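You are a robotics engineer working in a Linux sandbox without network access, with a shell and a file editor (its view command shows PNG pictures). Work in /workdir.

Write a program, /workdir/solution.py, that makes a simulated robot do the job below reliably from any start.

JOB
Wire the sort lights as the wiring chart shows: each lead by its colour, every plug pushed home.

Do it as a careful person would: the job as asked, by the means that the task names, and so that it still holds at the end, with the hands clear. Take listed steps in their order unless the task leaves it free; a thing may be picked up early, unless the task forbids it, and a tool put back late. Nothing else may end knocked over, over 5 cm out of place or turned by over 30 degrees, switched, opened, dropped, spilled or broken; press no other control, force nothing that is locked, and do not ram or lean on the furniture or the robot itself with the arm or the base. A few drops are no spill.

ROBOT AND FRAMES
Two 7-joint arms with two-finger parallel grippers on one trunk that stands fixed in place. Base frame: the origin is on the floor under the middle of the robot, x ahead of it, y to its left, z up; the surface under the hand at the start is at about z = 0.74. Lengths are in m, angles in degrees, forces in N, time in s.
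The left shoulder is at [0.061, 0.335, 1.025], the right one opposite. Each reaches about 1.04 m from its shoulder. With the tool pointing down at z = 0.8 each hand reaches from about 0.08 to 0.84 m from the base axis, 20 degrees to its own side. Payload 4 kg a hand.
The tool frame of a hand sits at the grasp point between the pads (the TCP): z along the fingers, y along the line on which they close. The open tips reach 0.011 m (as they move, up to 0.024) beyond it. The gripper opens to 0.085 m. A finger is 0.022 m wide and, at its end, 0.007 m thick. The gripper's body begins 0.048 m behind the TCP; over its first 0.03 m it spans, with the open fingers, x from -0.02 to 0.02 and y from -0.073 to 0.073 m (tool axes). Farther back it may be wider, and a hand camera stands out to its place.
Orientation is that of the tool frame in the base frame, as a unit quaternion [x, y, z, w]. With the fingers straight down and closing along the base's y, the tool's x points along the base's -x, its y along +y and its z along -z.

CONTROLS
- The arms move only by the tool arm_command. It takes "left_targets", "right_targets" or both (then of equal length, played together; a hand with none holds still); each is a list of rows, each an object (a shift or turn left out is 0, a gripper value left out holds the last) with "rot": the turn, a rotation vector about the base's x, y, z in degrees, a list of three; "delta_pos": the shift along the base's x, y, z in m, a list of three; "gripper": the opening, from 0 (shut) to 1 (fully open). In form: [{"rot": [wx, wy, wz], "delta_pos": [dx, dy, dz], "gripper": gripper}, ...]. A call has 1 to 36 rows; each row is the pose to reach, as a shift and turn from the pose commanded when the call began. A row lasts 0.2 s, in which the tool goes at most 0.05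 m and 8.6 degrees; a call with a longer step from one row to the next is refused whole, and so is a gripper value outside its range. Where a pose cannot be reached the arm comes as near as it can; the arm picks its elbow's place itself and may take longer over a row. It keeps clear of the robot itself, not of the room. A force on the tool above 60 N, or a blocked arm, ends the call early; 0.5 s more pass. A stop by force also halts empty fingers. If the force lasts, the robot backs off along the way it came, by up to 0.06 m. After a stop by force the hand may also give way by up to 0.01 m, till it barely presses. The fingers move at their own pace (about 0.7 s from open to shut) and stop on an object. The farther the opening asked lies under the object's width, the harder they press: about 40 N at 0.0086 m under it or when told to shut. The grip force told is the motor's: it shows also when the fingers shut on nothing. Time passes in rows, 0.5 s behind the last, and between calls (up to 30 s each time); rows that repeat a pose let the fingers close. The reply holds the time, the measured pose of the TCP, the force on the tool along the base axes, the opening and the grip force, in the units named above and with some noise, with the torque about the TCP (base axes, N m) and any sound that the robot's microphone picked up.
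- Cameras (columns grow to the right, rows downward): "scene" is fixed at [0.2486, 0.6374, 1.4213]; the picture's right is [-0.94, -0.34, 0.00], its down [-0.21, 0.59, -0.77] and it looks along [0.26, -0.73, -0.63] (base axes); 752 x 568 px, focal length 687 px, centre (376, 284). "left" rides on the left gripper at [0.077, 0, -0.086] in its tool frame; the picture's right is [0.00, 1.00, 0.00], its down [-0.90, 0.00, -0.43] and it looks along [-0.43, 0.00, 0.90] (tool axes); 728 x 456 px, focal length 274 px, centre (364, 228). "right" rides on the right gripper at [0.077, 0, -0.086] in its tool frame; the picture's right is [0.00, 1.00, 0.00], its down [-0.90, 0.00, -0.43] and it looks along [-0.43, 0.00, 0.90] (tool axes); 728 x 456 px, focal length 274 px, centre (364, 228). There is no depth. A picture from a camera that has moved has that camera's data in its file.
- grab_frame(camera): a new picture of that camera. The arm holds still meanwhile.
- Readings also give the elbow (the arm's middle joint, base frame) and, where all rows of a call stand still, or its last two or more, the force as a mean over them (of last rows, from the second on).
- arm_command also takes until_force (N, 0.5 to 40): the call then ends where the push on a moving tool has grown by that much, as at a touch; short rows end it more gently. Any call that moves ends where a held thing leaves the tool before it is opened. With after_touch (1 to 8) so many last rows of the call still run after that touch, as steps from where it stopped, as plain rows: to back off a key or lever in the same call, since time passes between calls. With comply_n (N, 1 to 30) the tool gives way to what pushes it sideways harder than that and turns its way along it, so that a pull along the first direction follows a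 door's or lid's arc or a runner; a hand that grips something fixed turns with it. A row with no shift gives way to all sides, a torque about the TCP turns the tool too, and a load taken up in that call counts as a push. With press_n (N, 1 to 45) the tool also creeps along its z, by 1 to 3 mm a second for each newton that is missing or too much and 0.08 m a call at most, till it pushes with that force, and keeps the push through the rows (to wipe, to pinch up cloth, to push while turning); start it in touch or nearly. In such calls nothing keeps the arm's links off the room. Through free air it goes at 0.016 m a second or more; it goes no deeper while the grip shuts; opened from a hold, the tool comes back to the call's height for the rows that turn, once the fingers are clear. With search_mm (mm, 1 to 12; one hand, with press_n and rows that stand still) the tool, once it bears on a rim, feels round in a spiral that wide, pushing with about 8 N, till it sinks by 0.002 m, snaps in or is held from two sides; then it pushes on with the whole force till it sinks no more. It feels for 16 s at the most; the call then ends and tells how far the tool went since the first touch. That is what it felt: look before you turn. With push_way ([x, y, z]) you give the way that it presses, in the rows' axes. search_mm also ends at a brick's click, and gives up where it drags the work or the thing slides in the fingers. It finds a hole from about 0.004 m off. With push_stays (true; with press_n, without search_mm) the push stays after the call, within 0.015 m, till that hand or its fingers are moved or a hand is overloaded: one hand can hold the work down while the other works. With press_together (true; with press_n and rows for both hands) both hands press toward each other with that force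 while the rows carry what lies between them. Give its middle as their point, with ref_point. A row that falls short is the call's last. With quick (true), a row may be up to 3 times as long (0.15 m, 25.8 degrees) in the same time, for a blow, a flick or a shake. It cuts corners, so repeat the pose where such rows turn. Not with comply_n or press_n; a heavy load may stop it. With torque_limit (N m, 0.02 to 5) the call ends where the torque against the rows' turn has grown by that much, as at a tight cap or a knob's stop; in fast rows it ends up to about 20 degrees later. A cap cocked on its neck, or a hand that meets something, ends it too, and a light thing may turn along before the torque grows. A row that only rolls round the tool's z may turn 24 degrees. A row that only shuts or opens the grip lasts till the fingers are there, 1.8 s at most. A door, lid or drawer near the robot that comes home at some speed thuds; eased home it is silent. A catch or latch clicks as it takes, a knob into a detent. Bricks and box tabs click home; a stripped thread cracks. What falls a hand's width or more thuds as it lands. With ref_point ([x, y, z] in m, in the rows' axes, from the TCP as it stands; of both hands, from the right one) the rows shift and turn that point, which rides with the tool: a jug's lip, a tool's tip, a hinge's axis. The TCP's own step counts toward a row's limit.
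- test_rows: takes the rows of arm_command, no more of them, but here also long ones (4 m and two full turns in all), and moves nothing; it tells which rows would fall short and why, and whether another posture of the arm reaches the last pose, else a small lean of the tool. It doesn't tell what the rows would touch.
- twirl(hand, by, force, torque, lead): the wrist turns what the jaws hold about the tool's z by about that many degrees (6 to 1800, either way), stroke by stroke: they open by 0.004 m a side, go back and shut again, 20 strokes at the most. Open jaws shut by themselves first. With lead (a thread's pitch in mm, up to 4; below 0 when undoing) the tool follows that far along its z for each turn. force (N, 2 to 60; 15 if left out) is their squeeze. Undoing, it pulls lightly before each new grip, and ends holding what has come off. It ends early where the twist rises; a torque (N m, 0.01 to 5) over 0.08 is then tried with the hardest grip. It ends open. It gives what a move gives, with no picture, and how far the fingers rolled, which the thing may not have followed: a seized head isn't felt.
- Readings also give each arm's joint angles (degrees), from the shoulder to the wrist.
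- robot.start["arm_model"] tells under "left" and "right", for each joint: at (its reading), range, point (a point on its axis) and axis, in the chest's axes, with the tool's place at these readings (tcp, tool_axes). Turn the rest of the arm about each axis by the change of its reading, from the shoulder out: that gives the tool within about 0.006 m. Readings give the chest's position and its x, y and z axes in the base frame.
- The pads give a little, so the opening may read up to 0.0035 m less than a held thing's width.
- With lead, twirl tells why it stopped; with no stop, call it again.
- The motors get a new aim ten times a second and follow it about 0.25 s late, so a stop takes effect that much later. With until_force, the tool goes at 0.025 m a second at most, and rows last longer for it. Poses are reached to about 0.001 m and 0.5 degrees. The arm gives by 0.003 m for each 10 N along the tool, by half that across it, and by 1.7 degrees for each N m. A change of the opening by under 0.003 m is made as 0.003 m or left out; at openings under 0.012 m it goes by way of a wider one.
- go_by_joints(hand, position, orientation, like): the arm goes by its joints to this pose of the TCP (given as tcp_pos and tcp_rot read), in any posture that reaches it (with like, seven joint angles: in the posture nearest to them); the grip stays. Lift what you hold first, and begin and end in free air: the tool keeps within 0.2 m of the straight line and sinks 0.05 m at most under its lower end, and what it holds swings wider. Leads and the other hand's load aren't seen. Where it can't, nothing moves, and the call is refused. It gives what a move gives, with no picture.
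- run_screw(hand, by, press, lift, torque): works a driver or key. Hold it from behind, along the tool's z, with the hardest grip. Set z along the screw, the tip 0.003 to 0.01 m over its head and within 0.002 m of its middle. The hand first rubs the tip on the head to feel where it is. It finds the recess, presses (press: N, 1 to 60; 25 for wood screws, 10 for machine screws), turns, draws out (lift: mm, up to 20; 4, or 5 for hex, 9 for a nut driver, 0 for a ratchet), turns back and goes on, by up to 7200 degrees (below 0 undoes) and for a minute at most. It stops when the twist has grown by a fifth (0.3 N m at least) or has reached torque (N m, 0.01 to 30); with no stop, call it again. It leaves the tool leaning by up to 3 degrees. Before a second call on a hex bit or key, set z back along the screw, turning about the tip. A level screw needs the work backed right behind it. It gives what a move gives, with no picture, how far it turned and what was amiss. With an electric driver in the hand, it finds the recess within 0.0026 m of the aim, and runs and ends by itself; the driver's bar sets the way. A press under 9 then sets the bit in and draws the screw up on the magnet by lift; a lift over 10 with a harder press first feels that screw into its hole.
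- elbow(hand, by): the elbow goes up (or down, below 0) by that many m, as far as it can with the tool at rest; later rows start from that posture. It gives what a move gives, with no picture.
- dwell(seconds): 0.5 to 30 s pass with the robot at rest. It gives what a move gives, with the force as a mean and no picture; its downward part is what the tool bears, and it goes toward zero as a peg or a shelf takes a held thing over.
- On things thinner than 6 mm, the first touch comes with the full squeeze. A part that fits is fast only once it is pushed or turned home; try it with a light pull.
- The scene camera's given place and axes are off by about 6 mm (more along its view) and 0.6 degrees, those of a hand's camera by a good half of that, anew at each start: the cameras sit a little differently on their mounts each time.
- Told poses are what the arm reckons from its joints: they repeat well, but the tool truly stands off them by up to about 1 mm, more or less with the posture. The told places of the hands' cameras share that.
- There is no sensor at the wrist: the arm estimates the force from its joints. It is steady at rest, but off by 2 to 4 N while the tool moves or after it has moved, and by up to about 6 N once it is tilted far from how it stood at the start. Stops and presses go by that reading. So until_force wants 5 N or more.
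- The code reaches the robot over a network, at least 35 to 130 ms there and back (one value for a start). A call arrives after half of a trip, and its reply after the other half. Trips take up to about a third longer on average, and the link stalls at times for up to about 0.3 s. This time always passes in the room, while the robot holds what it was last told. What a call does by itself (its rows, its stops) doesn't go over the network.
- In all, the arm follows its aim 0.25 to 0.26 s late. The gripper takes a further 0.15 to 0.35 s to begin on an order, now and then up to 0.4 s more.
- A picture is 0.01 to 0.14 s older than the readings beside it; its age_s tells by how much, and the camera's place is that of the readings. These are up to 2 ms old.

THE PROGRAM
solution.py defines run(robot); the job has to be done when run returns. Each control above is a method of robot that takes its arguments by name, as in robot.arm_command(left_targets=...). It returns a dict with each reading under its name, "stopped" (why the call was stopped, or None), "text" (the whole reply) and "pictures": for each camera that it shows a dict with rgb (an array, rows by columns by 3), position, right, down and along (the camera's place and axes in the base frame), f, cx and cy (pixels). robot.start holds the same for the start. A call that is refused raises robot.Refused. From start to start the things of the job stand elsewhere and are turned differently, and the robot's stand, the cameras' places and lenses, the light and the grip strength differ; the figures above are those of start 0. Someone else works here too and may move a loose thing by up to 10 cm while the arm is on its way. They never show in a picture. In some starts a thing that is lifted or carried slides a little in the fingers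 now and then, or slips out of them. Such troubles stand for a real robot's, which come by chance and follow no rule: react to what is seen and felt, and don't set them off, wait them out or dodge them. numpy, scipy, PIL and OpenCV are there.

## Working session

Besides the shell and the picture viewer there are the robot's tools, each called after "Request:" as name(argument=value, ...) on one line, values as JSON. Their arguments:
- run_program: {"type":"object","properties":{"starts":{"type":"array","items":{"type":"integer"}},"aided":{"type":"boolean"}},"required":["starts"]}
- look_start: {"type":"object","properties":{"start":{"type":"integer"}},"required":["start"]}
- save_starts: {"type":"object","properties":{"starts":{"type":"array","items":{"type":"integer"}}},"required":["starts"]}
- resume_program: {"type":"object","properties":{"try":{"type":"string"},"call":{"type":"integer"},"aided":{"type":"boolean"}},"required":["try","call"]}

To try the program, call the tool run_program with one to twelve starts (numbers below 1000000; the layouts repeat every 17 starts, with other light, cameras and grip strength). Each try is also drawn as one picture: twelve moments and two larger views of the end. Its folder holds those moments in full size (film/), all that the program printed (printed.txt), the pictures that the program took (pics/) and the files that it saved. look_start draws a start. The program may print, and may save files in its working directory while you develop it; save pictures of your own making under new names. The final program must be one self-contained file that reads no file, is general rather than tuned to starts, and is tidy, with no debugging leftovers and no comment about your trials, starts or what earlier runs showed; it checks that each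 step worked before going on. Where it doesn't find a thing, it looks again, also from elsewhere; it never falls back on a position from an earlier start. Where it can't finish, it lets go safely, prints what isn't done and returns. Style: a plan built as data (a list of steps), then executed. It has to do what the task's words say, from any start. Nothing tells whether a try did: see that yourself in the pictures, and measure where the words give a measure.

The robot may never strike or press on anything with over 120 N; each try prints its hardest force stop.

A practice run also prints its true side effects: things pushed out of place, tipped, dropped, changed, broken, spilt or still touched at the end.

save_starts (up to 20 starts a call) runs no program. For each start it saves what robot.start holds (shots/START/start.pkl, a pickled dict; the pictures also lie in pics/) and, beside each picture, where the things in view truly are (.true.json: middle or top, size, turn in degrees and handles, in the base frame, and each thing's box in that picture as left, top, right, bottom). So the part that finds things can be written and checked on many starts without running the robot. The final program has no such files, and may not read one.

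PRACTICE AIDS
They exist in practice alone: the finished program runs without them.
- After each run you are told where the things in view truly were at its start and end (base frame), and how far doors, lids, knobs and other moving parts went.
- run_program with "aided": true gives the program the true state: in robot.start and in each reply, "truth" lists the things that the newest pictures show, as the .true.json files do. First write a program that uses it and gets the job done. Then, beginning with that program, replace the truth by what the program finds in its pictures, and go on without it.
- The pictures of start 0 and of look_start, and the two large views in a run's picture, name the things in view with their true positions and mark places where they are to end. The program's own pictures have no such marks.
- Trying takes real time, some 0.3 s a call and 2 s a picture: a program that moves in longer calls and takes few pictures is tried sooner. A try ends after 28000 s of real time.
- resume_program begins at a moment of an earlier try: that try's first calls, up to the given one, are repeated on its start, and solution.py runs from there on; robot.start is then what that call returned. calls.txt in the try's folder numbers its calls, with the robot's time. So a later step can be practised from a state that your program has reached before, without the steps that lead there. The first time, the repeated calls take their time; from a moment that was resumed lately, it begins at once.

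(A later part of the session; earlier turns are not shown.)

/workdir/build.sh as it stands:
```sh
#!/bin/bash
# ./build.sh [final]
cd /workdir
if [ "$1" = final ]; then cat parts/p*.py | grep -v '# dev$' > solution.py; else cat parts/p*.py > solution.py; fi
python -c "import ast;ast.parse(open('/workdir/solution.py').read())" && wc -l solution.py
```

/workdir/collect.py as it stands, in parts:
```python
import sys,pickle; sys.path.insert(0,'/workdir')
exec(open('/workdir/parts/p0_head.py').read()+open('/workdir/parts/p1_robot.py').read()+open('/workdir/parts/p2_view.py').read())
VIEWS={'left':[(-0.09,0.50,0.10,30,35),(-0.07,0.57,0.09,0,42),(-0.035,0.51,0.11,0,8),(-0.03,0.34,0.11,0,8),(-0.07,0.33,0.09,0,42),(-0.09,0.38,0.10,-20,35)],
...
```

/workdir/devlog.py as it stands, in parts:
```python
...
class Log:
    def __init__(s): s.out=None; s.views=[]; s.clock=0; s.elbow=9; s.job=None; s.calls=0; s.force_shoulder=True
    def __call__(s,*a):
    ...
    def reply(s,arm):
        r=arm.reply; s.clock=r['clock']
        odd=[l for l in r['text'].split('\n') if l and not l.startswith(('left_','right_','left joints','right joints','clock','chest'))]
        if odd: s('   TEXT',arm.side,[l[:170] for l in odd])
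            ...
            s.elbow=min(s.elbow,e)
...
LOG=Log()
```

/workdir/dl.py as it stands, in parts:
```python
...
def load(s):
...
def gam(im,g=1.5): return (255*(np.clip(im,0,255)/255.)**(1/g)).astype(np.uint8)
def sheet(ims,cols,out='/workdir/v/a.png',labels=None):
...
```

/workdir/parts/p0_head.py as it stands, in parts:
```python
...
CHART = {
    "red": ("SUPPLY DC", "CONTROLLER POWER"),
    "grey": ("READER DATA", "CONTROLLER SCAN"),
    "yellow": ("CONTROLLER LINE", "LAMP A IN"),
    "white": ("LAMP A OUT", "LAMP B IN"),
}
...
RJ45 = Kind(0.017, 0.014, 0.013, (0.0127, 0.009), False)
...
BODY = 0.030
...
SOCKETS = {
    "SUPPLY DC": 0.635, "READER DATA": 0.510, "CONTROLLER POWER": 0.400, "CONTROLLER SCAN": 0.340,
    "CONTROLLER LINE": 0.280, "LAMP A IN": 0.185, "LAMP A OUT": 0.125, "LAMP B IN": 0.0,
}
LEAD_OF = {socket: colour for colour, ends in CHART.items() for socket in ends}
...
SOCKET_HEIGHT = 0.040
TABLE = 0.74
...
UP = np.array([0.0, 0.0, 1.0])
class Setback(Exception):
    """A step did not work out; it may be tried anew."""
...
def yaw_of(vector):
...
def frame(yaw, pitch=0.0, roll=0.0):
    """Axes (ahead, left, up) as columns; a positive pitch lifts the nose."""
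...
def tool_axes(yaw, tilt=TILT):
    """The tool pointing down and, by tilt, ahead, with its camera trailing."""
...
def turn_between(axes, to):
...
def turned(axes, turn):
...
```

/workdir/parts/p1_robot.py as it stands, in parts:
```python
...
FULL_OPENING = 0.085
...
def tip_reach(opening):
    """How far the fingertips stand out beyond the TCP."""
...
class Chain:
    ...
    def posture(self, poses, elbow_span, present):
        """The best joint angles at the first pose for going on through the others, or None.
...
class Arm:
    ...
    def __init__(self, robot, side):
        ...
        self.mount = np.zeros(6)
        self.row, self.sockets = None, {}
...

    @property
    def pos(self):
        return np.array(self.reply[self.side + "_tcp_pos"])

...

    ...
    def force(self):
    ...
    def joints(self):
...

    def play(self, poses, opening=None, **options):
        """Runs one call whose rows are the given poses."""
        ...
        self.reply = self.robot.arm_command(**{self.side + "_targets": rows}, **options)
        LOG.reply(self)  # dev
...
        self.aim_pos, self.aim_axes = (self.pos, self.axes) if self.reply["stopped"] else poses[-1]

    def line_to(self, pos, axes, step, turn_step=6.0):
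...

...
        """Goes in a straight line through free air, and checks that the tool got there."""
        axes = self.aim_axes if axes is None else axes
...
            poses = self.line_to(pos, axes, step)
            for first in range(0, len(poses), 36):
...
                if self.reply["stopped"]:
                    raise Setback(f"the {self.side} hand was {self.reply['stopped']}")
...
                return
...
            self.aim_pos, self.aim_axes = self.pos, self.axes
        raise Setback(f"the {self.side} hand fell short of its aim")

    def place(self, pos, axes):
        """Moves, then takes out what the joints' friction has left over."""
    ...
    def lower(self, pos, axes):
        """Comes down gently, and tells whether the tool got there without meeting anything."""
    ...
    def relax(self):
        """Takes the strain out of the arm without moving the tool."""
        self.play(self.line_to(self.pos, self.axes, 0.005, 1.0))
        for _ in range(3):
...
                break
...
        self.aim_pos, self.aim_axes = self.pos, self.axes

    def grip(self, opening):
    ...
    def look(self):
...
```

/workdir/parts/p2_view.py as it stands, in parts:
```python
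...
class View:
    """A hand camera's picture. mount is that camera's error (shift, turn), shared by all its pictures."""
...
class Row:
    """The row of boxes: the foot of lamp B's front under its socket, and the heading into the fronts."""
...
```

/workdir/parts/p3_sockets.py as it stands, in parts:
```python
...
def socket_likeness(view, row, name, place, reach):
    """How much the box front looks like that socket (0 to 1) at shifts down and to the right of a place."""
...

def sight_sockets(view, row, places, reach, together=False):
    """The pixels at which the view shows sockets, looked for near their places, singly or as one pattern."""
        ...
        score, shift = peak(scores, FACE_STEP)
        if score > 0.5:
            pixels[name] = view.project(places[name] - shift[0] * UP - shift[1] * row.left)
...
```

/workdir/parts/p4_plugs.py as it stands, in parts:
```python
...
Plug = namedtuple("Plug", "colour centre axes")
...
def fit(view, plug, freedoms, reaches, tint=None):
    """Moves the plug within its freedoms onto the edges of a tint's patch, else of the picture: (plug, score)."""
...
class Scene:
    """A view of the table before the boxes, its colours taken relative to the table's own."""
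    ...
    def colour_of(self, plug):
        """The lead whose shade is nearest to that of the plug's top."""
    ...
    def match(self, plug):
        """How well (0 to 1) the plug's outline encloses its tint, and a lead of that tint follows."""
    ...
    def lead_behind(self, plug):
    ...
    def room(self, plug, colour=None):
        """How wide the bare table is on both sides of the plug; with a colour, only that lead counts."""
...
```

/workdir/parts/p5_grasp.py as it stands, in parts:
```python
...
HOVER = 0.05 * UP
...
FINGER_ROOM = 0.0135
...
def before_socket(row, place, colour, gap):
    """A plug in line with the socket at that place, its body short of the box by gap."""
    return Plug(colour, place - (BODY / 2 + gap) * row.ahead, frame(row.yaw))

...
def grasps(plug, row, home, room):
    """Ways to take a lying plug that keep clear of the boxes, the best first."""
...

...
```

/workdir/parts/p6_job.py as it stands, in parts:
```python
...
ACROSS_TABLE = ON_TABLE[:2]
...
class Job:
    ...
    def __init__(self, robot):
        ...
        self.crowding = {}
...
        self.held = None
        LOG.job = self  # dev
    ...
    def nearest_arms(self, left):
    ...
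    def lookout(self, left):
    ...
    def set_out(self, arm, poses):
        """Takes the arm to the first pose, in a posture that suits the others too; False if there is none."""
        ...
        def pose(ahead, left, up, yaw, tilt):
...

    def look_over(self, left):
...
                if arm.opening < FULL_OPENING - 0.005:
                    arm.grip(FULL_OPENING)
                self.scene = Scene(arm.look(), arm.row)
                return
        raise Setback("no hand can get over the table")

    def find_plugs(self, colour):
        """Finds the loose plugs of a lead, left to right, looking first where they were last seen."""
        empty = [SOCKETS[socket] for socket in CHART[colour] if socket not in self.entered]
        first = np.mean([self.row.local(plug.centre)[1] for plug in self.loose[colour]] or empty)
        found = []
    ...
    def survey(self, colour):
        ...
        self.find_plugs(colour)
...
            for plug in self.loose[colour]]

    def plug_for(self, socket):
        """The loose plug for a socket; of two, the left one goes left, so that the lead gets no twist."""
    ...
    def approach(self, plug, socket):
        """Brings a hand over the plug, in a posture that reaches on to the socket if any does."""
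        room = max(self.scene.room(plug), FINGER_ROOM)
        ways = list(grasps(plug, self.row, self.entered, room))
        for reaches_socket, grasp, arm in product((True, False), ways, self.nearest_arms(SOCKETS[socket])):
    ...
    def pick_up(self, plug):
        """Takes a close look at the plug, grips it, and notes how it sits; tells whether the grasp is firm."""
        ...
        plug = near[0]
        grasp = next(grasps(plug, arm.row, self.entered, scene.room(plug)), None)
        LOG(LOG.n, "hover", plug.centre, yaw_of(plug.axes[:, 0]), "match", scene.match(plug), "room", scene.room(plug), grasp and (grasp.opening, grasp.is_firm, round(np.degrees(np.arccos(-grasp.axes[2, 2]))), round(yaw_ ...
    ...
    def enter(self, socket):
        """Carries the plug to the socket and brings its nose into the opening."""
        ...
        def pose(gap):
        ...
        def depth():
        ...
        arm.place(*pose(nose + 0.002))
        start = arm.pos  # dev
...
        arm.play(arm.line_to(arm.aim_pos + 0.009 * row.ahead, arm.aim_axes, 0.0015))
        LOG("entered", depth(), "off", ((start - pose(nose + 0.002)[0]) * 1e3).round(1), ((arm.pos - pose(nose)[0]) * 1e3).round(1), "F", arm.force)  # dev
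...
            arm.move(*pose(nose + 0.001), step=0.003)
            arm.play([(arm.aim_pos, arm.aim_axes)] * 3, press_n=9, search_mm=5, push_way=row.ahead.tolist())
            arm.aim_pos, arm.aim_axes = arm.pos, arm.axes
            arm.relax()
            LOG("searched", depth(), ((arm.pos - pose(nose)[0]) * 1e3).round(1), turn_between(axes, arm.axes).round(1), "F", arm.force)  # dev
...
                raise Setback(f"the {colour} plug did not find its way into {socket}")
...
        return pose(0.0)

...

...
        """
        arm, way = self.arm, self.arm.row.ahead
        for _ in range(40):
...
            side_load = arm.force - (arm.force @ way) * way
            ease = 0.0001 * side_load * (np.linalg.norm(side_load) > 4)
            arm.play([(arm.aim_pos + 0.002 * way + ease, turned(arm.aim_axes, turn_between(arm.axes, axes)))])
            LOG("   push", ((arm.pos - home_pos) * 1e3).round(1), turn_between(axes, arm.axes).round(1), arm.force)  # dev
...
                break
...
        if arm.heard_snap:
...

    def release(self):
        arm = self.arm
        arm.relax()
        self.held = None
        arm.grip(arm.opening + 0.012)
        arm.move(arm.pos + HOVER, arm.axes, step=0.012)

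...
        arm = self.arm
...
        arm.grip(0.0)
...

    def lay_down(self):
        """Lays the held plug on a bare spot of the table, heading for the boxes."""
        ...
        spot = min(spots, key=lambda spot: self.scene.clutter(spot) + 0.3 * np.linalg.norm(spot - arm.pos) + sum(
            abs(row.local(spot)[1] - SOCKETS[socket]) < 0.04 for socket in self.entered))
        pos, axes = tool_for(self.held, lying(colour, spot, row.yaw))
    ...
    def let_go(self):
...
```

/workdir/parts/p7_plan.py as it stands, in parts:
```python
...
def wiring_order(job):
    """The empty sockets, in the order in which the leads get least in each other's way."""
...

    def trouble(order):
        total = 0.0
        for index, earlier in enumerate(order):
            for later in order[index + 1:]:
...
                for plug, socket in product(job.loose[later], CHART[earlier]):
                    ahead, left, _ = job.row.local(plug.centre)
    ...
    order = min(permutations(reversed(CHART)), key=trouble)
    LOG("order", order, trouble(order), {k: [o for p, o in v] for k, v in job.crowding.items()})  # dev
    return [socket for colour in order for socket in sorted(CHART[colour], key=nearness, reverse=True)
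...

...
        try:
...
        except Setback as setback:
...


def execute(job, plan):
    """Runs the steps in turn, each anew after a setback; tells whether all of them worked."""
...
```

View /workdir/runs/011_start0/film.png

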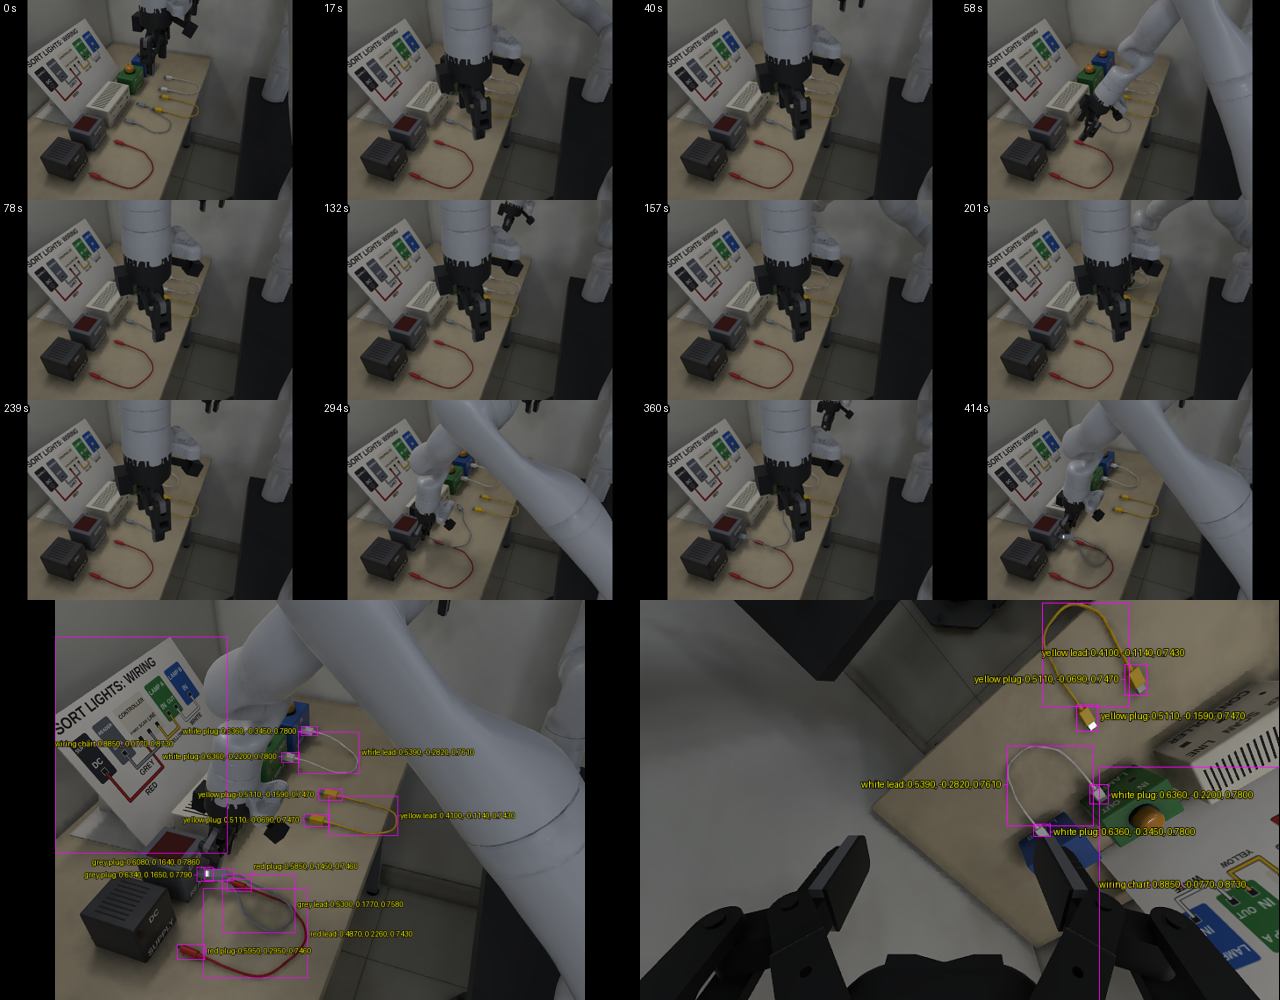

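```bash
cd /workdir
python - <<'E'
s=open('parts/p1_robot.py').read()
a=s.index("    @property\n    def heard_snap"); b=s.index("    def play(")
s=s[:a]+s[b:]
s=s.replace("        self.row, self.sockets = None, {}\n","        self.row, self.sockets = None, {}\n        self.heard_snap = False\n")
s=s.replace('''        LOG.reply(self)  # dev
        self.aim_pos, self.aim_axes = (self.pos''','''        LOG.reply(self)  # dev
        self.heard_snap |= any(line.startswith("heard") and "snap" in line for line in self.reply["text"].splitlines())
        self.aim_pos, self.aim_axes = (self.pos''')
a=s.index("    def move("); b=s.index("    def place(")
s=s[:a]+'''    def move(self, pos, axes=None, step=0.03, opening=None):
        """Goes in a straight line through free air, and checks that the tool got there."""
        axes = self.aim_axes if axes is None else axes
        for _ in range(2):
            poses = self.line_to(pos, axes, step)
            for first in range(0, len(poses), 36):
                self.play(poses[first:first + 36], opening)
                if self.reply["stopped"]:
                    raise Setback(f"the {self.side} hand was {self.reply['stopped']}")
            if np.linalg.norm(self.pos - pos) < 0.004 and np.linalg.norm(turn_between(self.axes, axes)) < 2.0:
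                return
            LOG("   SHORT", ((self.pos - pos) * 1e3).round(1), turn_between(axes, self.axes).round(1), self.force, np.round(self.joints))  # dev
            if np.linalg.norm(self.force) > 10:
                self.relax()
                raise Setback(f"the {self.side} hand met something")
            self.aim_pos, self.aim_axes = self.pos, self.axes
        raise Setback(f"the {self.side} hand fell short of its aim")

'''+s[b:]
s=s.replace('''        self.play(self.line_to(self.pos, self.axes, 0.005, 1.0))
''','''        self.play(self.line_to(self.pos, self.axes, 0.005, 1.0))
        for _ in range(3):
            if np.linalg.norm(self.force) < 5:
                break
            self.play(self.line_to(self.aim_pos + 0.0003 * self.force, self.aim_axes, 0.005))
        self.aim_pos, self.aim_axes = self.pos, self.axes
''')
s=s.replace('''        self.aim_pos, self.aim_axes = (self.pos, self.axes) if self.reply["stopped"] else poses[-1]''','''        self.aim_pos, self.aim_axes = (self.pos, self.axes) if self.reply["stopped"] else poses[-1]''')
open('parts/p1_robot.py','w').write(s)

s=open('parts/p5_grasp.py').read()
s+='''

def shoulder_grasp(plug):
    """The pose that has the fingers on the sleeve, their front corners just behind the body."""
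    ahead = plug.axes[:, 0]
    axes = tool_axes(yaw_of(ahead))
    corner = plug.centre - (BODY / 2 + 0.002) * ahead - 0.0025 * UP
    return corner + 0.011 * axes[:, 0] - tip_reach(0.008) * axes[:, 2], axes
'''
open('parts/p5_grasp.py','w').write(s)

s=open('parts/p6_job.py').read()
s=s.replace("        self.home = set()\n","        self.entered, self.snapped, self.home = set(), set(), set()\n")
s=s.replace('''        for arm, yaw in product(self.nearest_arms(left), (0, -25, 25)):
            if self.set_out''','''        for arm, tries in product(self.nearest_arms(left), range(3)):
            yaw = (0, 25, -25)[tries] * (1 if arm.side == "left" else -1)
            if self.set_out''') if False else s
a=s.index("    def look_over("); b=s.index("    def find_plugs(")
s=s[:a]+'''    def look_over(self, left):
        """Looks down on the table from that far along the row, with as little turning of the wrist as will do."""
        for arm in self.nearest_arms(left):
            poses = [(self.lookout(left), tool_axes(self.row.yaw + yaw, 8)) for yaw in (0, -25, 25)]
            postures = [(pose, arm.chain.posture([pose], self.elbow_span, arm.joints)) for pose in poses]
            postures = [(abs(joints[6] - arm.joints[6]) > 150, pose) for pose, joints in postures if joints is not None]
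            if postures and self.set_out(arm, [min(postures, key=lambda posture: posture[0])[1]]):
                if arm.opening < FULL_OPENING - 0.005:
                    arm.grip(FULL_OPENING)
                self.scene = Scene(arm.look(), arm.row)
                return
        raise Setback("no hand can get over the table")

'''+s[b:]
s=s.replace("if socket not in self.home]\n        first","if socket not in self.entered]\n        first")
s=s.replace('''        for other in CHART:
            self.crowding[colour, other] = sum(
                self.scene.room(plug, other) < FINGER_ROOM + 0.004 for plug in self.loose[colour])
''','''        self.crowding[colour] = [
            (plug, [other for other in CHART if other != colour and self.scene.room(plug, other) < FINGER_ROOM + 0.004])
            for plug in self.loose[colour]]
''')
s=s.replace("grasps(plug, self.row, self.home, room)","grasps(plug, self.row, self.entered, room)").replace("grasps(plug, arm.row, self.home,","grasps(plug, arm.row, self.entered,").replace("< 0.04 for socket in self.home))","< 0.04 for socket in self.entered))")
s=s.replace('''        start = arm.pos  # dev
        arm.play(arm.line_to(arm.aim_pos + 0.008 * row.ahead''','''        start = arm.pos  # dev
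        arm.heard_snap = False
        arm.play(arm.line_to(arm.aim_pos + 0.009 * row.ahead''')
s=s.replace("if depth() < 0.0035:\n            arm.move(*pose(nose + 0.001), step=0.003)","if depth() < 0.0025:\n            arm.move(*pose(nose + 0.001), step=0.003)")
s=s.replace('''            arm.aim_pos, arm.aim_axes = arm.pos, arm.axes
            LOG("searched"''','''            arm.aim_pos, arm.aim_axes = arm.pos, arm.axes
            arm.relax()
            LOG("searched"''')
s=s.replace("if depth() < 0.003:\n","if depth() < 0.002:\n")
s=s.replace('''into {socket}")
        return pose(0.0)''','''into {socket}")
        self.entered.add(socket)
        return pose(0.0)''')
a=s.index("    def push("); b=s.index("    def lay_down(")
s=s[:a]+'''    def push(self, socket, home_pos, axes):
        """Pushes in small steps, holding the tool's bearing and easing side loads, till the plug snaps home.

        It also ends when the hand has gone past where it should be, since the plug then slides in the fingers.
        """
        arm, way = self.arm, self.arm.row.ahead
        for _ in range(40):
            is_last = arm.heard_snap
            side_load = arm.force - (arm.force @ way) * way
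            ease = 0.0001 * side_load * (np.linalg.norm(side_load) > 4)
            arm.play([(arm.aim_pos + 0.002 * way + ease, turned(arm.aim_axes, turn_between(arm.axes, axes)))])
            LOG("   push", ((arm.pos - home_pos) * 1e3).round(1), turn_between(axes, arm.axes).round(1), arm.force)  # dev
            if LOG.force_shoulder and self.held is not None and -arm.force @ way > 8: break  # dev
            if is_last or arm.reply["stopped"] or -arm.force @ way > 50 or (arm.pos - home_pos) @ way > 0.003:
                break
        LOG("pushed", arm.heard_snap, ((arm.pos - home_pos) * 1e3).round(1), "F", arm.force)  # dev
        if arm.heard_snap:
            self.snapped.add(socket)

    def release(self):
        arm = self.arm
        arm.relax()
        self.held = None
        arm.grip(arm.opening + 0.012)
        arm.move(arm.pos + HOVER, arm.axes, step=0.012)

    def push_shoulders(self, socket, plug):
        """Pushes a plug that stands in its socket from behind, where the fingers cannot slide."""
        arm = self.arm
        pos, axes = shoulder_grasp(plug)
        arm.move(pos + HOVER / 2, axes, step=0.012, opening=0.022)
        if not arm.lower(pos, axes):
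            raise Setback(f"the fingers met something behind the plug in {socket}")
        arm.place(pos, axes)
        arm.grip(0.0)
        LOG("sleeve", arm.opening, arm.force)  # dev
        if not 0.002 < arm.opening < 0.011:
            raise Setback(f"the fingers missed the sleeve of the plug in {socket}")
        arm.heard_snap = False
        home_pos = shoulder_grasp(before_socket(arm.row, arm.sockets[socket], plug.colour, -0.002))[0]
        self.push(socket, home_pos, axes)
        self.release()

    def go_to_socket(self, socket):
        for arm in self.nearest_arms(SOCKETS[socket]):
            pos, axes = shoulder_grasp(before_socket(arm.row, arm.sockets[socket], LEAD_OF[socket], -0.02))
            if self.arm is arm and np.linalg.norm(arm.pos - pos - HOVER) < 0.13 and arm.pos[2] > pos[2] + 0.04:
                return arm.move(pos + HOVER, axes, opening=0.04)
            if self.set_out(arm, [(self.lookout(SOCKETS[socket]), axes), (pos, axes)]):
                return arm.move(pos + HOVER, axes, opening=0.04)
        raise Setback(f"no hand can reach {socket}")

    def see_plug_in(self, socket):
        """Looks at a socket: the plug that stands in it, and how far its body is off the box."""
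        self.go_to_socket(socket)
        arm, colour = self.arm, LEAD_OF[socket]
        scene = Scene(arm.look(), arm.row)
        seat = before_socket(arm.row, arm.sockets[socket], colour, 0.0)
        plug, score = fit(scene.view, before_socket(arm.row, arm.sockets[socket], colour, 0.003), ACROSS_TABLE, (5, 1.5, 0.5))
        LOG(LOG.n, "seat", socket, ((plug.centre - seat.centre) * 1e3).round(1), score, scene.match(plug), scene.lead_behind(plug), scene.colour_of(plug))  # dev
        gap = (seat.centre - plug.centre) @ arm.row.ahead
        if scene.lead_behind(plug) < 0.5 or scene.colour_of(plug) != colour:
            for sockets in (self.entered, self.snapped, self.home):
                sockets.discard(socket)
            raise Setback(f"there is no {colour} plug in {socket}")
        return plug, gap

    def plug_in(self, socket):
        colour = LEAD_OF[socket]
        if socket not in self.entered:
            self.find_plugs(colour)
            plug = self.plug_for(socket)
            reaches_socket = self.approach(plug, socket)
            if not (self.pick_up(plug) and reaches_socket):
                raise Setback(f"the {colour} plug has to be laid in a better place first")
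            home_pose = self.enter(socket)
            self.loose[colour] = [other for other in self.loose[colour] if other is not plug]
            self.push(socket, *home_pose)
            self.release()
        plug, gap = self.see_plug_in(socket)
        if socket not in self.snapped or gap > 0.003:
            self.snapped.discard(socket)
            self.push_shoulders(socket, plug)
            plug, gap = self.see_plug_in(socket)
            if gap > (0.003 if socket in self.snapped else 0.0015):
                raise Setback(f"the {colour} plug has not gone home in {socket}")
        self.home.add(socket)

'''+s[b:]
open('parts/p6_job.py','w').write(s)

s=open('parts/p7_plan.py').read()
s=s.replace('''    def trouble(order):
        total = 0.0
        for index, earlier in enumerate(order):
            for later in order[index + 1:]:
                total += job.crowding.get((earlier, later), 0)
''','''    def nearest(plug, colours):
        return min(colours, default=None, key=lambda colour: min(
            (np.linalg.norm(other.centre - plug.centre) for other in job.loose[colour]), default=1.0))

    def trouble(order):
        total = 0.0
        for index, earlier in enumerate(order):
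            for later in order[index + 1:]:
                total += sum(nearest(plug, others) == later for plug, others in job.crowding.get(earlier, []))
''')
s=s.replace("{k: v for k, v in job.crowding.items() if v}","{k: [o for p, o in v] for k, v in job.crowding.items()}")
s=s.replace('''                job.let_go()
''','''                recover(job)
''')
s=s.replace('''def execute(job, plan):''','''def recover(job):
    for _ in range(2):
        try:
            return job.let_go()
        except Setback as setback:
            print(f"let_go: {setback}.")


def execute(job, plan):''')
open('parts/p7_plan.py','w').write(s)
s=open('devlog.py').read()
s=s.replace("s.calls=0","s.calls=0; s.force_shoulder=True")
open('devlog.py','w').write(s)
E
./build.sh
```

```text
1161 solution.py
```

Request:
run_program(starts=[0], aided=true)

```text
start 0: the program ran to its end; ended at 1194 s after 875 calls; force stops 0; side effects: none; picture: runs/012_start0/film.png
truly, at the start (base frame, m): red lead middle [0.487, 0.227, 0.743]; red plug middle [0.595, 0.295, 0.746], turned -94.0 degrees; red plug middle [0.585, 0.145, 0.746], turned -94.0 degrees; grey lead middle [0.495, -0.001, 0.743]; grey plug middle [0.595, 0.033, 0.745], turned -93.0 degrees; grey plug middle [0.589, -0.077, 0.745], turned -93.0 degrees; yellow lead middle [0.41, -0.114, 0.743]; yellow plug middle [0.511, -0.069, 0.747], turned -90.0 degrees; yellow plug middle [0.511, -0.159, 0.747], turned -90.0 degrees; white lead middle [0.438, -0.27, 0.743]; white plug middle [0.535, -0.212, 0.747], turned -85.0 degrees; white plug middle [0.543, -0.311, 0.747], turned -85.0 degrees
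truly, at the end (base frame, m): red lead middle [0.541, 0.178, 0.749]; red plug middle [0.628, 0.29, 0.777], turned -91.0 degrees; red plug middle [0.63, 0.058, 0.766], turned -90.0 degrees; grey lead middle [0.475, 0.242, 0.745]; grey plug middle [0.552, 0.181, 0.746], turned -139.0 degrees; grey plug middle [0.558, 0.211, 0.747], turned -74.0 degrees; yellow lead middle [0.538, -0.112, 0.761]; yellow plug middle [0.636, -0.065, 0.78], turned -90.0 degrees; yellow plug middle [0.636, -0.16, 0.78], turned -90.0 degrees; white lead middle [0.539, -0.282, 0.76]; white plug middle [0.636, -0.22, 0.78], turned -90.0 degrees; white plug middle [0.636, -0.345, 0.78], turned -90.0 degrees
plug_in READER DATA: there is no grey plug in READER DATA.
plug_in READER DATA: there is no grey plug in READER DATA.
plug_in READER DATA: the grey plug has to be laid in a better place first.
plug_in READER DATA: the grey plug has to be laid in a better place first.
plug_in READER DATA: the fingers met something on their way down to the grey plug.
plug_in CONTROLLER SCAN: the grey plug no longer lies where it was seen.
plug_in CONTROLLER SCAN: the grey plug no longer lies where it was seen.
plug_in CONTROLLER SCAN: the grey plug no longer lies where it was seen.
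plug_in CONTROLLER SCAN: the grey plug no longer lies where it was seen.
plug_in CONTROLLER SCAN: the grey plug no longer lies where it was seen.
plug_in CONTROLLER LINE: the yellow plug has not gone home in CONTROLLER LINE.
plug_in SUPPLY DC: the red plug has not gone home in SUPPLY DC.
plug_in SUPPLY DC: the fingers missed the sleeve of the plug in SUPPLY DC.
plug_in SUPPLY DC: the fingers missed the sleeve of the plug in SUPPLY DC.
plug_in SUPPLY DC: the fingers missed the sleeve of the plug in SUPPLY DC.
plug_in SUPPLY DC: the fingers missed the sleeve of the plug in SUPPLY DC.
plug_in CONTROLLER POWER: the red plug has not gone home in CONTROLLER POWER.
plug_in CONTROLLER POWER: the red plug has not gone home in CONTROLLER POWER.
plug_in CONTROLLER POWER: the red plug has not gone home in CONTROLLER POWER.
plug_in CONTROLLER POWER: the fingers missed the sleeve of the plug in CONTROLLER POWER.
plug_in CONTROLLER POWER: the fingers missed the sleeve of the plug in CONTROLLER POWER.
Not done: the red plug is not home in SUPPLY DC; the grey plug is not home in READER DATA; the red plug is not home in CONTROLLER POWER; the grey plug is not home in CONTROLLER SCAN.
```

```bash
cd /workdir
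cat > lg.sh <<'E'
#!/bin/bash
sed -E 's/np\.float64//g; s/array//g; s/ +/ /g; s/\[ /[/g' runs/$1/log.txt | cut -c1-${2:-170}
E
chmod +x lg.sh; ./lg.sh 012_start0 | grep -v " push \[\|look for\|TEXT.*heard: snap" | sed -n '12,60p'; echo ...;  ./lg.sh 012_start0 | awk '/STEP plug_in SUPPLY DC/{f=1} f' | head -52 | tail -42
```

```text
 136.3 #18 hover [0.5409 -0.3093 0.747 ] 5.1 match 0.8271 room 0.03 ((0.031), True, 15, 5) [42. 45. 61. 117. -71. 44. -114.]
 143.5 #19 gripped w 0.0168 39.7 F [0.6 1.3 0.5] dz -0.0002 fit-plug [0.1 1. 0. ] in hand [-3.1 1. 21.5] white white 7.243
 149.9 #20 hold [-0.1 -0. 0.3] [-0. 2.5 -0. ] 6.4424 w 0.0168 ref [0. 0. 0.1] [-0. 2. -0.]
 155.2 entered 0.0052 off [0.2 0.1 0.4] [5.2 -0.3 0.2] F [-4.6 1.4 0.6]
 157.5 pushed False [-3.8 -0.1 -0. ] F [-10.7 2.3 2.5]
 163.3 #21 seat LAMP B IN [-4.5 0.2 0. ] 8.8174 0.499 0.9994 white
 168.2 sleeve 0.007 [0.8 0.6 1.2]
 174.4 pushed True [-1.3 -0.7 -2. ] F [-19.9 -0.6 2.8]
 180.8 #22 seat LAMP B IN [0. 0.5 0. ] 8.451 0.4777 0.9975 white
 180.8 STEP plug_in LAMP A OUT
 208.9 #24 hover [0.5379 -0.2122 0.747 ] 31.5 match 0.7722 room 0.03 ((0.031), True, 15, 31) [49. 48. 62. 114. -72. 51. -95.]
 216.1 #25 gripped w 0.0172 40.2 F [-0.4 1.4 0.2] dz 0.0009 fit-plug [0.1 1.2 0. ] in hand [-2.9 1.3 22.5] white white 7.0147
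 222.0 #26 hold [-0. -0. 0.3] [0. -0. 0.] 7.1465 w 0.0168 ref [0. 0. 0.] [-0. 2.8 0. ]
 227.1 entered 0.0048 off [-0.1 -0.1 -0.4] [4.8 0.1 -0.2] F [-4.8 1.5 0.4]
 229.4 pushed False [-4.6 0.1 -0.3] F [-9.8 1.5 0.6]
 235.4 #27 seat LAMP A OUT [-5.3 0.2 0. ] 9.1199 0.8715 0.9957 white
 240.7 sleeve 0.007 [0.6 1.6 0. ]
 249.8 pushed True [0.8 -0.6 -2.5] F [-31.5 -0.2 3.9]
 256.2 #28 seat LAMP A OUT [-0.3 0.5 0. ] 9.0575 0.8578 0.9899 white
 256.2 STEP plug_in READER DATA
 285.7 #30 hover [0.5954 0.0335 0.7455] -3.0 match 0.8367 room 0.03 ((0.031), True, 15, -3) [21. 47. -21. 85. 36. 42. 122.]
 294.9 #31 gripped w 0.0168 40.2 F [1.1 -0.7 0.9] dz -0.0 fit-plug [-1.2 -0.3 0. ] in hand [-1.6 -0.1 22.8] grey grey 4.7166
 301.4 #32 hold [-0. 0. -0.2] [0. -0. -0.] 5.5583 w 0.0168 ref [-0. -0. 0.7] [-0. 3.5 0. ]
 304.4 entered 0.0018 off [0.2 -0. -0.2] [1.8 -0.3 1.2] F [-10.1 1.3 6.4]
 320.1 TEXT left ['the left tool went since the first touch: [0.0046, 0.0001, 0.0046]', 'stopped in row 3 (left hand): it sank and bears again, or is held from two sides;
 320.8 searched 0.006 [6. -0.1 5.4] [0.2 8.2 -0.3] F [0.5 0.7 0.1]
 322.4 pushed False [-6.1 -0.4 1.2] F [-9.8 0.8 0.2]
 328.4 #33 seat READER DATA [-4.8 -1.3 0. ] 5.65 0.6086 0.9998 white
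 328.4 SETBACK there is no grey plug in READER DATA
 332.1 STEP plug_in READER DATA
 405.5 #40 hover [0.5894 -0.0549 0.7455] -40.8 match 0.861 room 0.03 ((0.031), True, 15, -41) [15. 55. -40. 78. 46. 47. 152.]
 412.9 #41 gripped w 0.0168 40.4 F [1. 0.1 -0.3] dz 0.0002 fit-plug [1.9 0.5 0. ] in hand [-4.8 0.2 23.8] grey grey 4.8833
 420.6 #42 hold [0.1 -0. -1.3] [0. 4.2 -0. ] 5.1713 w 0.0168 ref [0. -0. -0.5] [-0. -3.5 0. ]
 425.9 entered 0.0007 off [1.9 -0.2 1.3] [0.7 -0.9 0.6] F [-21.2 1.2 14.1]
 438.5 TEXT left ['the left tool went since the first touch: [0.0068, 0.0014, -0.0008]', 'stopped in row 3 (left hand): it sank and bears again, or is held from two sides
 439.3 searched 0.0075 [7.5 0.5 -0.7] [-0.8 1.5 -0.8] F [0.4 1.9 0.6]
 442.4 pushed False [-0.9 -0.1 -1.4] F [-11.5 0.5 2.3]
 448.6 #43 seat READER DATA [-4.3 -0. 0. ] 6.74 0.6109 0.9998 white
 448.6 SETBACK there is no grey plug in READER DATA
 452.2 STEP plug_in READER DATA
 510.9 #50 hover [0.614 0.1688 0.7455] -52.5 match 0.8571 room 0.0035 ((0.03567854785222098), np.False_, 15, -28) [46. 59. 69. 104. -89. 70. -75.]
 517.8 #51 gripped w 0.0172 39.8 F [-1.2 0.6 5.6] dz 0.0022 fit-plug [2.5 0.9 0. ] in hand [-4.3 0. 29.7] grey red 3.2814
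 517.8 SETBACK the grey plug has to be laid in a better place first
 518.6 lay down [0.5696 0.1684 0.7393]
 528.1 STEP plug_in READER DATA
 582.6 #57 hover [0.5932 0.1838 0.7455] 36.0 match 0.6965 room 0.0025 ((0.023), np.False_, 5, 36) [12. 45. -21. 90. 40. 48. 84.]
 591.3 #58 gripped w 0.0168 40.4 F [2.2 -1. 2.8] dz 0.0003 fit-plug [4.4 1.5 0. ] in hand [-7.6 2. 25.3] grey red 2.9476
 591.3 SETBACK the grey plug has to be laid in a better place first
 592.2 lay down [0.5496 0.2179 0.7393]
...
 895.7 #86 hover [0.5954 0.2952 0.7465] -3.6 match 0.976 room 0.03 ((0.027), True, 15, -4) [-30. 51. -56. 103. 67. 45. 126.]
 897.2 TEXT left ['stops so far: 1']
 899.0 TEXT left ['stops so far: 1']
 899.8 TEXT left ['stops so far: 1']
 900.5 TEXT left ['stops so far: 1']
 901.4 TEXT left ['stops so far: 1']
 902.2 TEXT left ['stops so far: 1']
 904.1 TEXT left ['stops so far: 1']
 905.2 #87 gripped w 0.0129 39.6 F [2.6 0.2 1.4] dz -0.0005 fit-plug [-0.2 0.6 0. ] in hand [-3.5 0.5 21.8] red red 3.9381
 907.0 TEXT left ['stops so far: 1']
 908.0 TEXT left ['stops so far: 1']
 909.1 TEXT left ['stops so far: 1']
 910.2 #88 hold [-0. 0. 0.7] [-0. -0.4 0. ] 4.4239 w 0.0129 ref [0. -0. -0.6] [-0. -2.7 0. ]
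 911.2 TEXT left ['stops so far: 1']
 913.2 TEXT left ['stops so far: 1']
 913.2 entered 0.0037 off [0.4 0.3 0.1] [3.7 0.1 0.5] F [-6.5 0.1 4.3]
 914.0 TEXT left ['stops so far: 1']
 914.0 push [-4.8 -0.2 0.1] [0.3 0.3 0.2] [-9.2 0.6 3.1]
 914.0 pushed False [-4.8 -0.2 0.1] F [-9.2 0.6 3.1]
 914.7 TEXT left ['stops so far: 1']
 915.9 TEXT left ['stops so far: 1']
 917.5 TEXT left ['stops so far: 1']
 918.7 TEXT left ['stops so far: 1']
 919.8 #89 seat SUPPLY DC [-5. -0.5 0. ] 6.3193 0.9006 1.0 red
 921.1 TEXT left ['stops so far: 1']
 922.8 TEXT left ['stops so far: 1']
 923.6 TEXT left ['stops so far: 1']
 924.9 TEXT left ['stops so far: 1']
 924.9 sleeve 0.007 [2.4 -0.1 1.5]
 925.7 TEXT left ['stops so far: 1']
 925.7 push [-7. -0.7 -0.3] [0.2 0.2 0. ] [-2.7 -0.1 3. ]
 926.5 TEXT left ['stops so far: 1']
 926.5 push [-6.8 -0.6 -1.2] [-0.3 0.5 -0. ] [-6.9 -0.8 3.5]
 927.2 TEXT left ['stops so far: 1']
 927.2 push [-6.7 -1. -1.9] [0.1 0.3 0.4] [-10.7 -0.2 1.5]
 928.0 TEXT left ['stops so far: 1']
 928.0 push [-6.6 -0.6 -2.4] [0. 0.2 -0.2] [-12.6 0.2 1.4]
 928.8 TEXT left ['stops so far: 1']
 928.8 push [-6.3 -0.9 -3.4] [-0. 0.2 -0. ] [-16. 0.2 0.7]
 929.6 TEXT left ['stops so far: 1']
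 929.6 push [-6.1 -0.9 -3.6] [-0. 0.5 -0. ] [-20. 0.5 1.4]
 930.4 TEXT left ['stops so far: 1']
```

```bash
cd /workdir; python - <<'E'
s=open('parts/p5_grasp.py').read()
a=s.index("def shoulder_grasp")
s=s[:a]+'''def shoulder_grasp(plug):
    """The pose that has the fingers upright on the sleeve, their front edges just behind the body."""
    ahead = plug.axes[:, 0]
    return (plug.centre - (BODY / 2 + 0.002 + 0.011) * ahead + (tip_reach(0.007) - 0.008) * UP,
            tool_axes(yaw_of(ahead), 0))
'''
s=s.replace('''    return Plug(colour, place - (BODY / 2 + gap) * row.ahead, frame(row.yaw))''','''    return Plug(colour, np.r_[place[:2], TABLE + SOCKET_HEIGHT] - (BODY / 2 + gap) * row.ahead, frame(row.yaw))''')
open('parts/p5_grasp.py','w').write(s)

s=open('parts/p6_job.py').read()
s=s.replace('''        arm, way = self.arm, self.arm.row.ahead
        for _ in range(40):
            is_last = arm.heard_snap
            side_load = arm.force - (arm.force @ way) * way
            ease = 0.0001 * side_load * (np.linalg.norm(side_load) > 4)
            arm.play([(arm.aim_pos + 0.002 * way + ease, turned''','''        arm, way = self.arm, self.arm.row.ahead
        line = arm.pos
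        for _ in range(40):
            is_last = arm.heard_snap
            steer = 0.8 * (line - arm.pos) + 0.0001 * (arm.force - np.clip(arm.force, -4, 4))
            arm.play([(arm.aim_pos + steer + (0.002 - steer @ way) * way, turned''')
s=s.replace("holding the tool's bearing and easing side loads","holding the tool on its line and bearing")
a=s.index("    def go_to_socket("); b=s.index("    def plug_in(")
s=s[:a]+'''    def go_to_socket(self, socket):
        for arm in self.nearest_arms(SOCKETS[socket]):
            seat = before_socket(arm.row, arm.sockets[socket], LEAD_OF[socket], 0.0)
            pos, axes = seat.centre - 0.0085 * arm.row.ahead + 0.02 * UP + HOVER, tool_axes(arm.row.yaw)
            is_there = self.arm is arm and np.linalg.norm(arm.pos - pos) < 0.04
            if is_there or self.set_out(arm, [(self.lookout(SOCKETS[socket]), axes), (pos, axes), shoulder_grasp(seat)]):
                return arm.move(pos, axes, opening=0.04)
        raise Setback(f"no hand can reach {socket}")

    def see_plug_in(self, socket):
        """Looks at a socket: the plug that stands in it, and how far its body is off the box."""
        self.go_to_socket(socket)
        arm, colour = self.arm, LEAD_OF[socket]
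        scene, place = Scene(arm.look(), arm.row), arm.sockets[socket]
        seat = Plug(colour, place - BODY / 2 * arm.row.ahead, frame(arm.row.yaw))
        plug, score = fit(scene.view, seat._replace(centre=seat.centre - 0.003 * arm.row.ahead), ACROSS_TABLE, (5, 1.5, 0.5))
        LOG(LOG.n, "seat", socket, ((plug.centre - seat.centre) * 1e3).round(1), score, scene.match(plug), scene.lead_behind(plug), "hole", socket_likeness(scene.view, arm.row, socket, place, 0.003).max())  # dev
        if sight_sockets(scene.view, arm.row, {socket: place}, 0.003, least=0.7) or scene.lead_behind(plug) < 0.3:
            for sockets in (self.entered, self.snapped, self.home):
                sockets.discard(socket)
            raise Setback(f"there is no {colour} plug in {socket}")
        return plug._replace(centre=np.r_[plug.centre[:2], TABLE + SOCKET_HEIGHT]), (seat.centre - plug.centre) @ arm.row.ahead

'''+s[b:]
open('parts/p6_job.py','w').write(s)
s=open('parts/p3_sockets.py').read()
s=s.replace("reach, together=False):","reach, together=False, least=0.5):").replace("if score > 0.5:","if score > least:")
open('parts/p3_sockets.py','w').write(s)
s=open('devlog.py').read()
s=s.replace("'clock','chest')","'clock','chest','stops so far','heard: snap')")
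open('devlog.py','w').write(s)
E
./build.sh
```

```text
1159 solution.py
```

Request:
run_program(starts=[0], aided=true)

```text
start 0: the program ran to its end; ended at 913 s after 621 calls; force stops 0; side effects: none; picture: runs/013_start0/film.png
truly, at the start (base frame, m): red lead middle [0.487, 0.227, 0.743]; red plug middle [0.595, 0.295, 0.746], turned -94.0 degrees; red plug middle [0.585, 0.145, 0.746], turned -94.0 degrees; grey lead middle [0.495, -0.001, 0.743]; grey plug middle [0.595, 0.033, 0.745], turned -93.0 degrees; grey plug middle [0.589, -0.077, 0.745], turned -93.0 degrees; yellow lead middle [0.41, -0.114, 0.743]; yellow plug middle [0.511, -0.069, 0.747], turned -90.0 degrees; yellow plug middle [0.511, -0.159, 0.747], turned -90.0 degrees; white lead middle [0.438, -0.27, 0.743]; white plug middle [0.535, -0.212, 0.747], turned -85.0 degrees; white plug middle [0.543, -0.311, 0.747], turned -85.0 degrees
truly, at the end (base frame, m): red lead middle [0.512, 0.223, 0.753]; red plug middle [0.635, 0.29, 0.78], turned -90.0 degrees; red plug middle [0.589, 0.141, 0.746], turned -86.0 degrees; grey lead middle [0.536, 0.087, 0.756]; grey plug middle [0.628, 0.159, 0.77], turned -78.0 degrees; grey plug middle [0.629, -0.003, 0.78], turned -95.0 degrees; yellow lead middle [0.538, -0.111, 0.761]; yellow plug middle [0.636, -0.065, 0.78], turned -91.0 degrees; yellow plug middle [0.636, -0.16, 0.78], turned -91.0 degrees; white lead middle [0.539, -0.281, 0.761]; white plug middle [0.636, -0.22, 0.78], turned -91.0 degrees; white plug middle [0.636, -0.345, 0.78], turned -91.0 degrees
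plug_in READER DATA: the grey plug did not find its way into READER DATA.
plug_in READER DATA: the grey plug has slipped in the fingers.
plug_in READER DATA: the fingers missed the sleeve of the plug in READER DATA.
plug_in READER DATA: the fingers missed the sleeve of the plug in READER DATA.
plug_in READER DATA: the fingers missed the sleeve of the plug in READER DATA.
plug_in CONTROLLER SCAN: there is no grey plug in CONTROLLER SCAN.
plug_in CONTROLLER SCAN: no loose grey plug is to be seen.
plug_in CONTROLLER SCAN: no loose grey plug is to be seen.
plug_in CONTROLLER SCAN: no loose grey plug is to be seen.
plug_in CONTROLLER SCAN: no loose grey plug is to be seen.
plug_in CONTROLLER POWER: the fingers missed the red plug.
plug_in CONTROLLER POWER: no hand can get at the red plug.
plug_in CONTROLLER POWER: no hand can get at the red plug.
plug_in CONTROLLER POWER: no hand can get at the red plug.
plug_in CONTROLLER POWER: no hand can get at the red plug.
Not done: the grey plug is not home in READER DATA; the red plug is not home in CONTROLLER POWER; the grey plug is not home in CONTROLLER SCAN.
```

```bash
cd /workdir; ./lg.sh 013_start0 | grep -v "look for" | awk '/STEP plug_in READER DATA/{f=1} /STEP plug_in CONTROLLER LINE/{f=0} f' | head -62
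```

```text
 259.4 STEP plug_in READER DATA
 286.8 #30 hover [0.5946 0.0332 0.7455] -3.0 match 0.8339 room 0.03 ((0.031), True, 15, -3) [21. 47. -21. 85. 36. 42. 123.]
 293.1 #31 gripped w 0.0168 39.6 F [2. -1.2 0.7] dz 0.0004 fit-plug [-0.8 -1.1 0. ] in hand [-1.8 -1. 23.3] grey grey 4.7704
 299.5 #32 hold [0. 0. 0.2] [-0. 0.4 -0. ] 5.1141 w 0.0168 ref [0. 0. 0.8] [-0. 3.5 -0. ]
 305.6 entered 0.0013 off [-0.6 -0.6 0.6] [1.3 -0.7 0.4] F [-7.6 0.4 3. ]
 323.9 TEXT left ['the left tool went since the first touch: [0.0015, -0.0001, 0.0004]']
 326.2 searched 0.0019 [1.9 -0.8 0.5] [-0.4 0.6 0.1] F [-2.8 -0.1 -2.5]
 326.2 SETBACK the grey plug did not find its way into READER DATA
 329.2 lay down [0.5696 0.1939 0.7392]
 338.4 STEP plug_in READER DATA
 352.4 #34 hover [0.5743 0.1943 0.7455] 21.9 match 0.8615 room 0.03 ((0.031), True, 15, 22) [-4. 46. -40. 100. 58. 48. 88.]
 358.8 #35 gripped w 0.0172 39.8 F [1.3 -0.6 1.8] dz -0.0 fit-plug [1.5 -0.4 0. ] in hand [-4.2 -0.2 23.5] grey grey 5.027
 364.4 #36 hold [0.2 0. -2.7] [-0. -5. -0.] 5.6521 w 0.0172 ref [-0. 0. -0.5] [-0. -2.8 -0. ]
 364.4 SETBACK the grey plug has slipped in the fingers
 366.2 lay down [0.5696 0.1051 0.7392]
 375.6 STEP plug_in READER DATA
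 391.2 #38 hover [0.5681 0.1055 0.7455] 0.0 match 0.8375 room 0.0255 ((0.031), True, 15, 0) [4. 47. -39. 98. 56. 44. 108.]
 399.7 #39 gripped w 0.0168 39.6 F [2.5 -0.8 1. ] dz -0.0004 fit-plug [1.5 0.4 0. ] in hand [-4.3 -0.2 23.1] grey grey 4.9338
 406.6 #40 hold [0.1 0. -1.5] [-0. 3.3 -0. ] 5.3375 w 0.0168 ref [0. 0. -0.6] [0. -3.2 0. ]
 412.7 entered 0.0032 off [0.1 -0.2 0.2] [3.2 -0.5 0.3] F [-6.1 -0.3 2.6]
 413.6 push [-5. -0.5 0.3] [0.1 -0.1 -0. ] [-8.5 2.7 5.6]
 413.6 pushed False [-5. -0.5 0.3] F [-8.5 2.7 5.6]
 419.2 #41 seat READER DATA [-9.5 -1. 0. ] 5.7975 0.7182 0.9999 hole 0.4755
 426.8 sleeve 0.0 [0.7 -1. 0.6]
 426.8 SETBACK the fingers missed the sleeve of the plug in READER DATA
 432.9 STEP plug_in READER DATA
 438.0 #42 seat READER DATA [-10. -1.3 0. ] 5.7608 0.7078 0.9995 hole 0.4141
 443.1 sleeve 0.0 [0.1 -0.3 2.3]
 443.1 SETBACK the fingers missed the sleeve of the plug in READER DATA
 448.5 STEP plug_in READER DATA
 453.4 #43 seat READER DATA [-10. -0.8 0. ] 5.7929 0.7235 0.9997 hole 0.4578
 458.6 sleeve 0.0 [-0.8 -0.3 2.2]
 458.6 SETBACK the fingers missed the sleeve of the plug in READER DATA
 464.0 STEP plug_in CONTROLLER SCAN
 481.7 #45 hover [0.5775 -0.0203 0.7455] -30.0 match 0.8377 room 0.03 ((0.031), True, 15, -30) [13. 52. -39. 84. 48. 45. 140.]
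 489.9 #46 gripped w 0.0168 40.0 F [1.8 0.3 -0.7] dz 0.0001 fit-plug [1.8 -0.2 0. ] in hand [-4.4 -0.5 23.7] grey grey 5.0726
 495.7 #47 hold [0.1 -0. -0.8] [0. 3.3 -0. ] 5.6721 w 0.0168 ref [0. -0. -0.8] [-0. -3.5 0. ]
 501.0 entered 0.0048 off [0.1 -0. 0.1] [4.8 -0.1 0.2] F [-5.4 1.2 3.1]
 501.8 push [-3.8 -0.4 -0. ] [0.1 0.1 0.2] [-7. 0.8 3.7]
 502.6 push [-3.4 -0.4 -0.1] [-0.2 -0.2 0. ] [-10.4 1. 5.3]
 502.6 pushed False [-3.4 -0.4 -0.1] F [-10.4 1. 5.3]
 509.3 #48 seat CONTROLLER SCAN [1.8 -0.2 0. ] 5.4183 0.5615 0.9997 hole 0.71
 509.3 SETBACK there is no grey plug in CONTROLLER SCAN
 512.9 STEP plug_in CONTROLLER SCAN
 558.9 SETBACK no loose grey plug is to be seen
 560.8 STEP plug_in CONTROLLER SCAN
 602.1 SETBACK no loose grey plug is to be seen
 603.7 STEP plug_in CONTROLLER SCAN
 649.8 SETBACK no loose grey plug is to be seen
 651.7 STEP plug_in CONTROLLER SCAN
 692.8 SETBACK no loose grey plug is to be seen
```

```bash
cd /workdir; cat > rv.py <<'E'
from dl import *
def views(run):
    V=pickle.load(open(f'/workdir/runs/{run}/views.pkl','rb'))
    F=[f for f in sorted(glob.glob(f'/workdir/runs/{run}/pics/*.png'),key=lambda f:int(f.split('/')[-1].split('_')[0])) if '/000_' not in f]
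    assert len(F)>=len(V),(len(F),len(V))
    def get(k):
        d=V[k]; p=dict(d['pic']); p['rgb']=np.array(Image.open(F[k]).convert('RGB'))
        v=View(p,d['mount'],d['pos'],d['axes'],d['w']); v.row=d['row'] and Row(*d['row']); v.sockets=d['sockets']; v.side=d['side']; return v
    get.n=len(V)
    return get
if __name__=='__main__':
    g=views(sys.argv[1]); mode=sys.argv[2]; ks=list(map(int,sys.argv[3:]))
    if mode=='crop': sheet([cv2.resize(gam(g(k).rgb[::-1,::-1][120:290,304:424],1.4),None,fx=2,fy=2,interpolation=cv2.INTER_CUBIC) for k in ks],6,labels=ks)
    if mode=='mid': sheet([gam(g(k).rgb[::-1,::-1][80:380,184:544],1.3) for k in ks],4,labels=ks)
    if mode=='full': sheet([gam(g(k).rgb[::-1,::-1],1.2) for k in ks],2,labels=ks)
E
python rv.py 013_start0 crop 31 32 35 36 39 40 41 46 47 48 21 22
```

```text
(no output)
```

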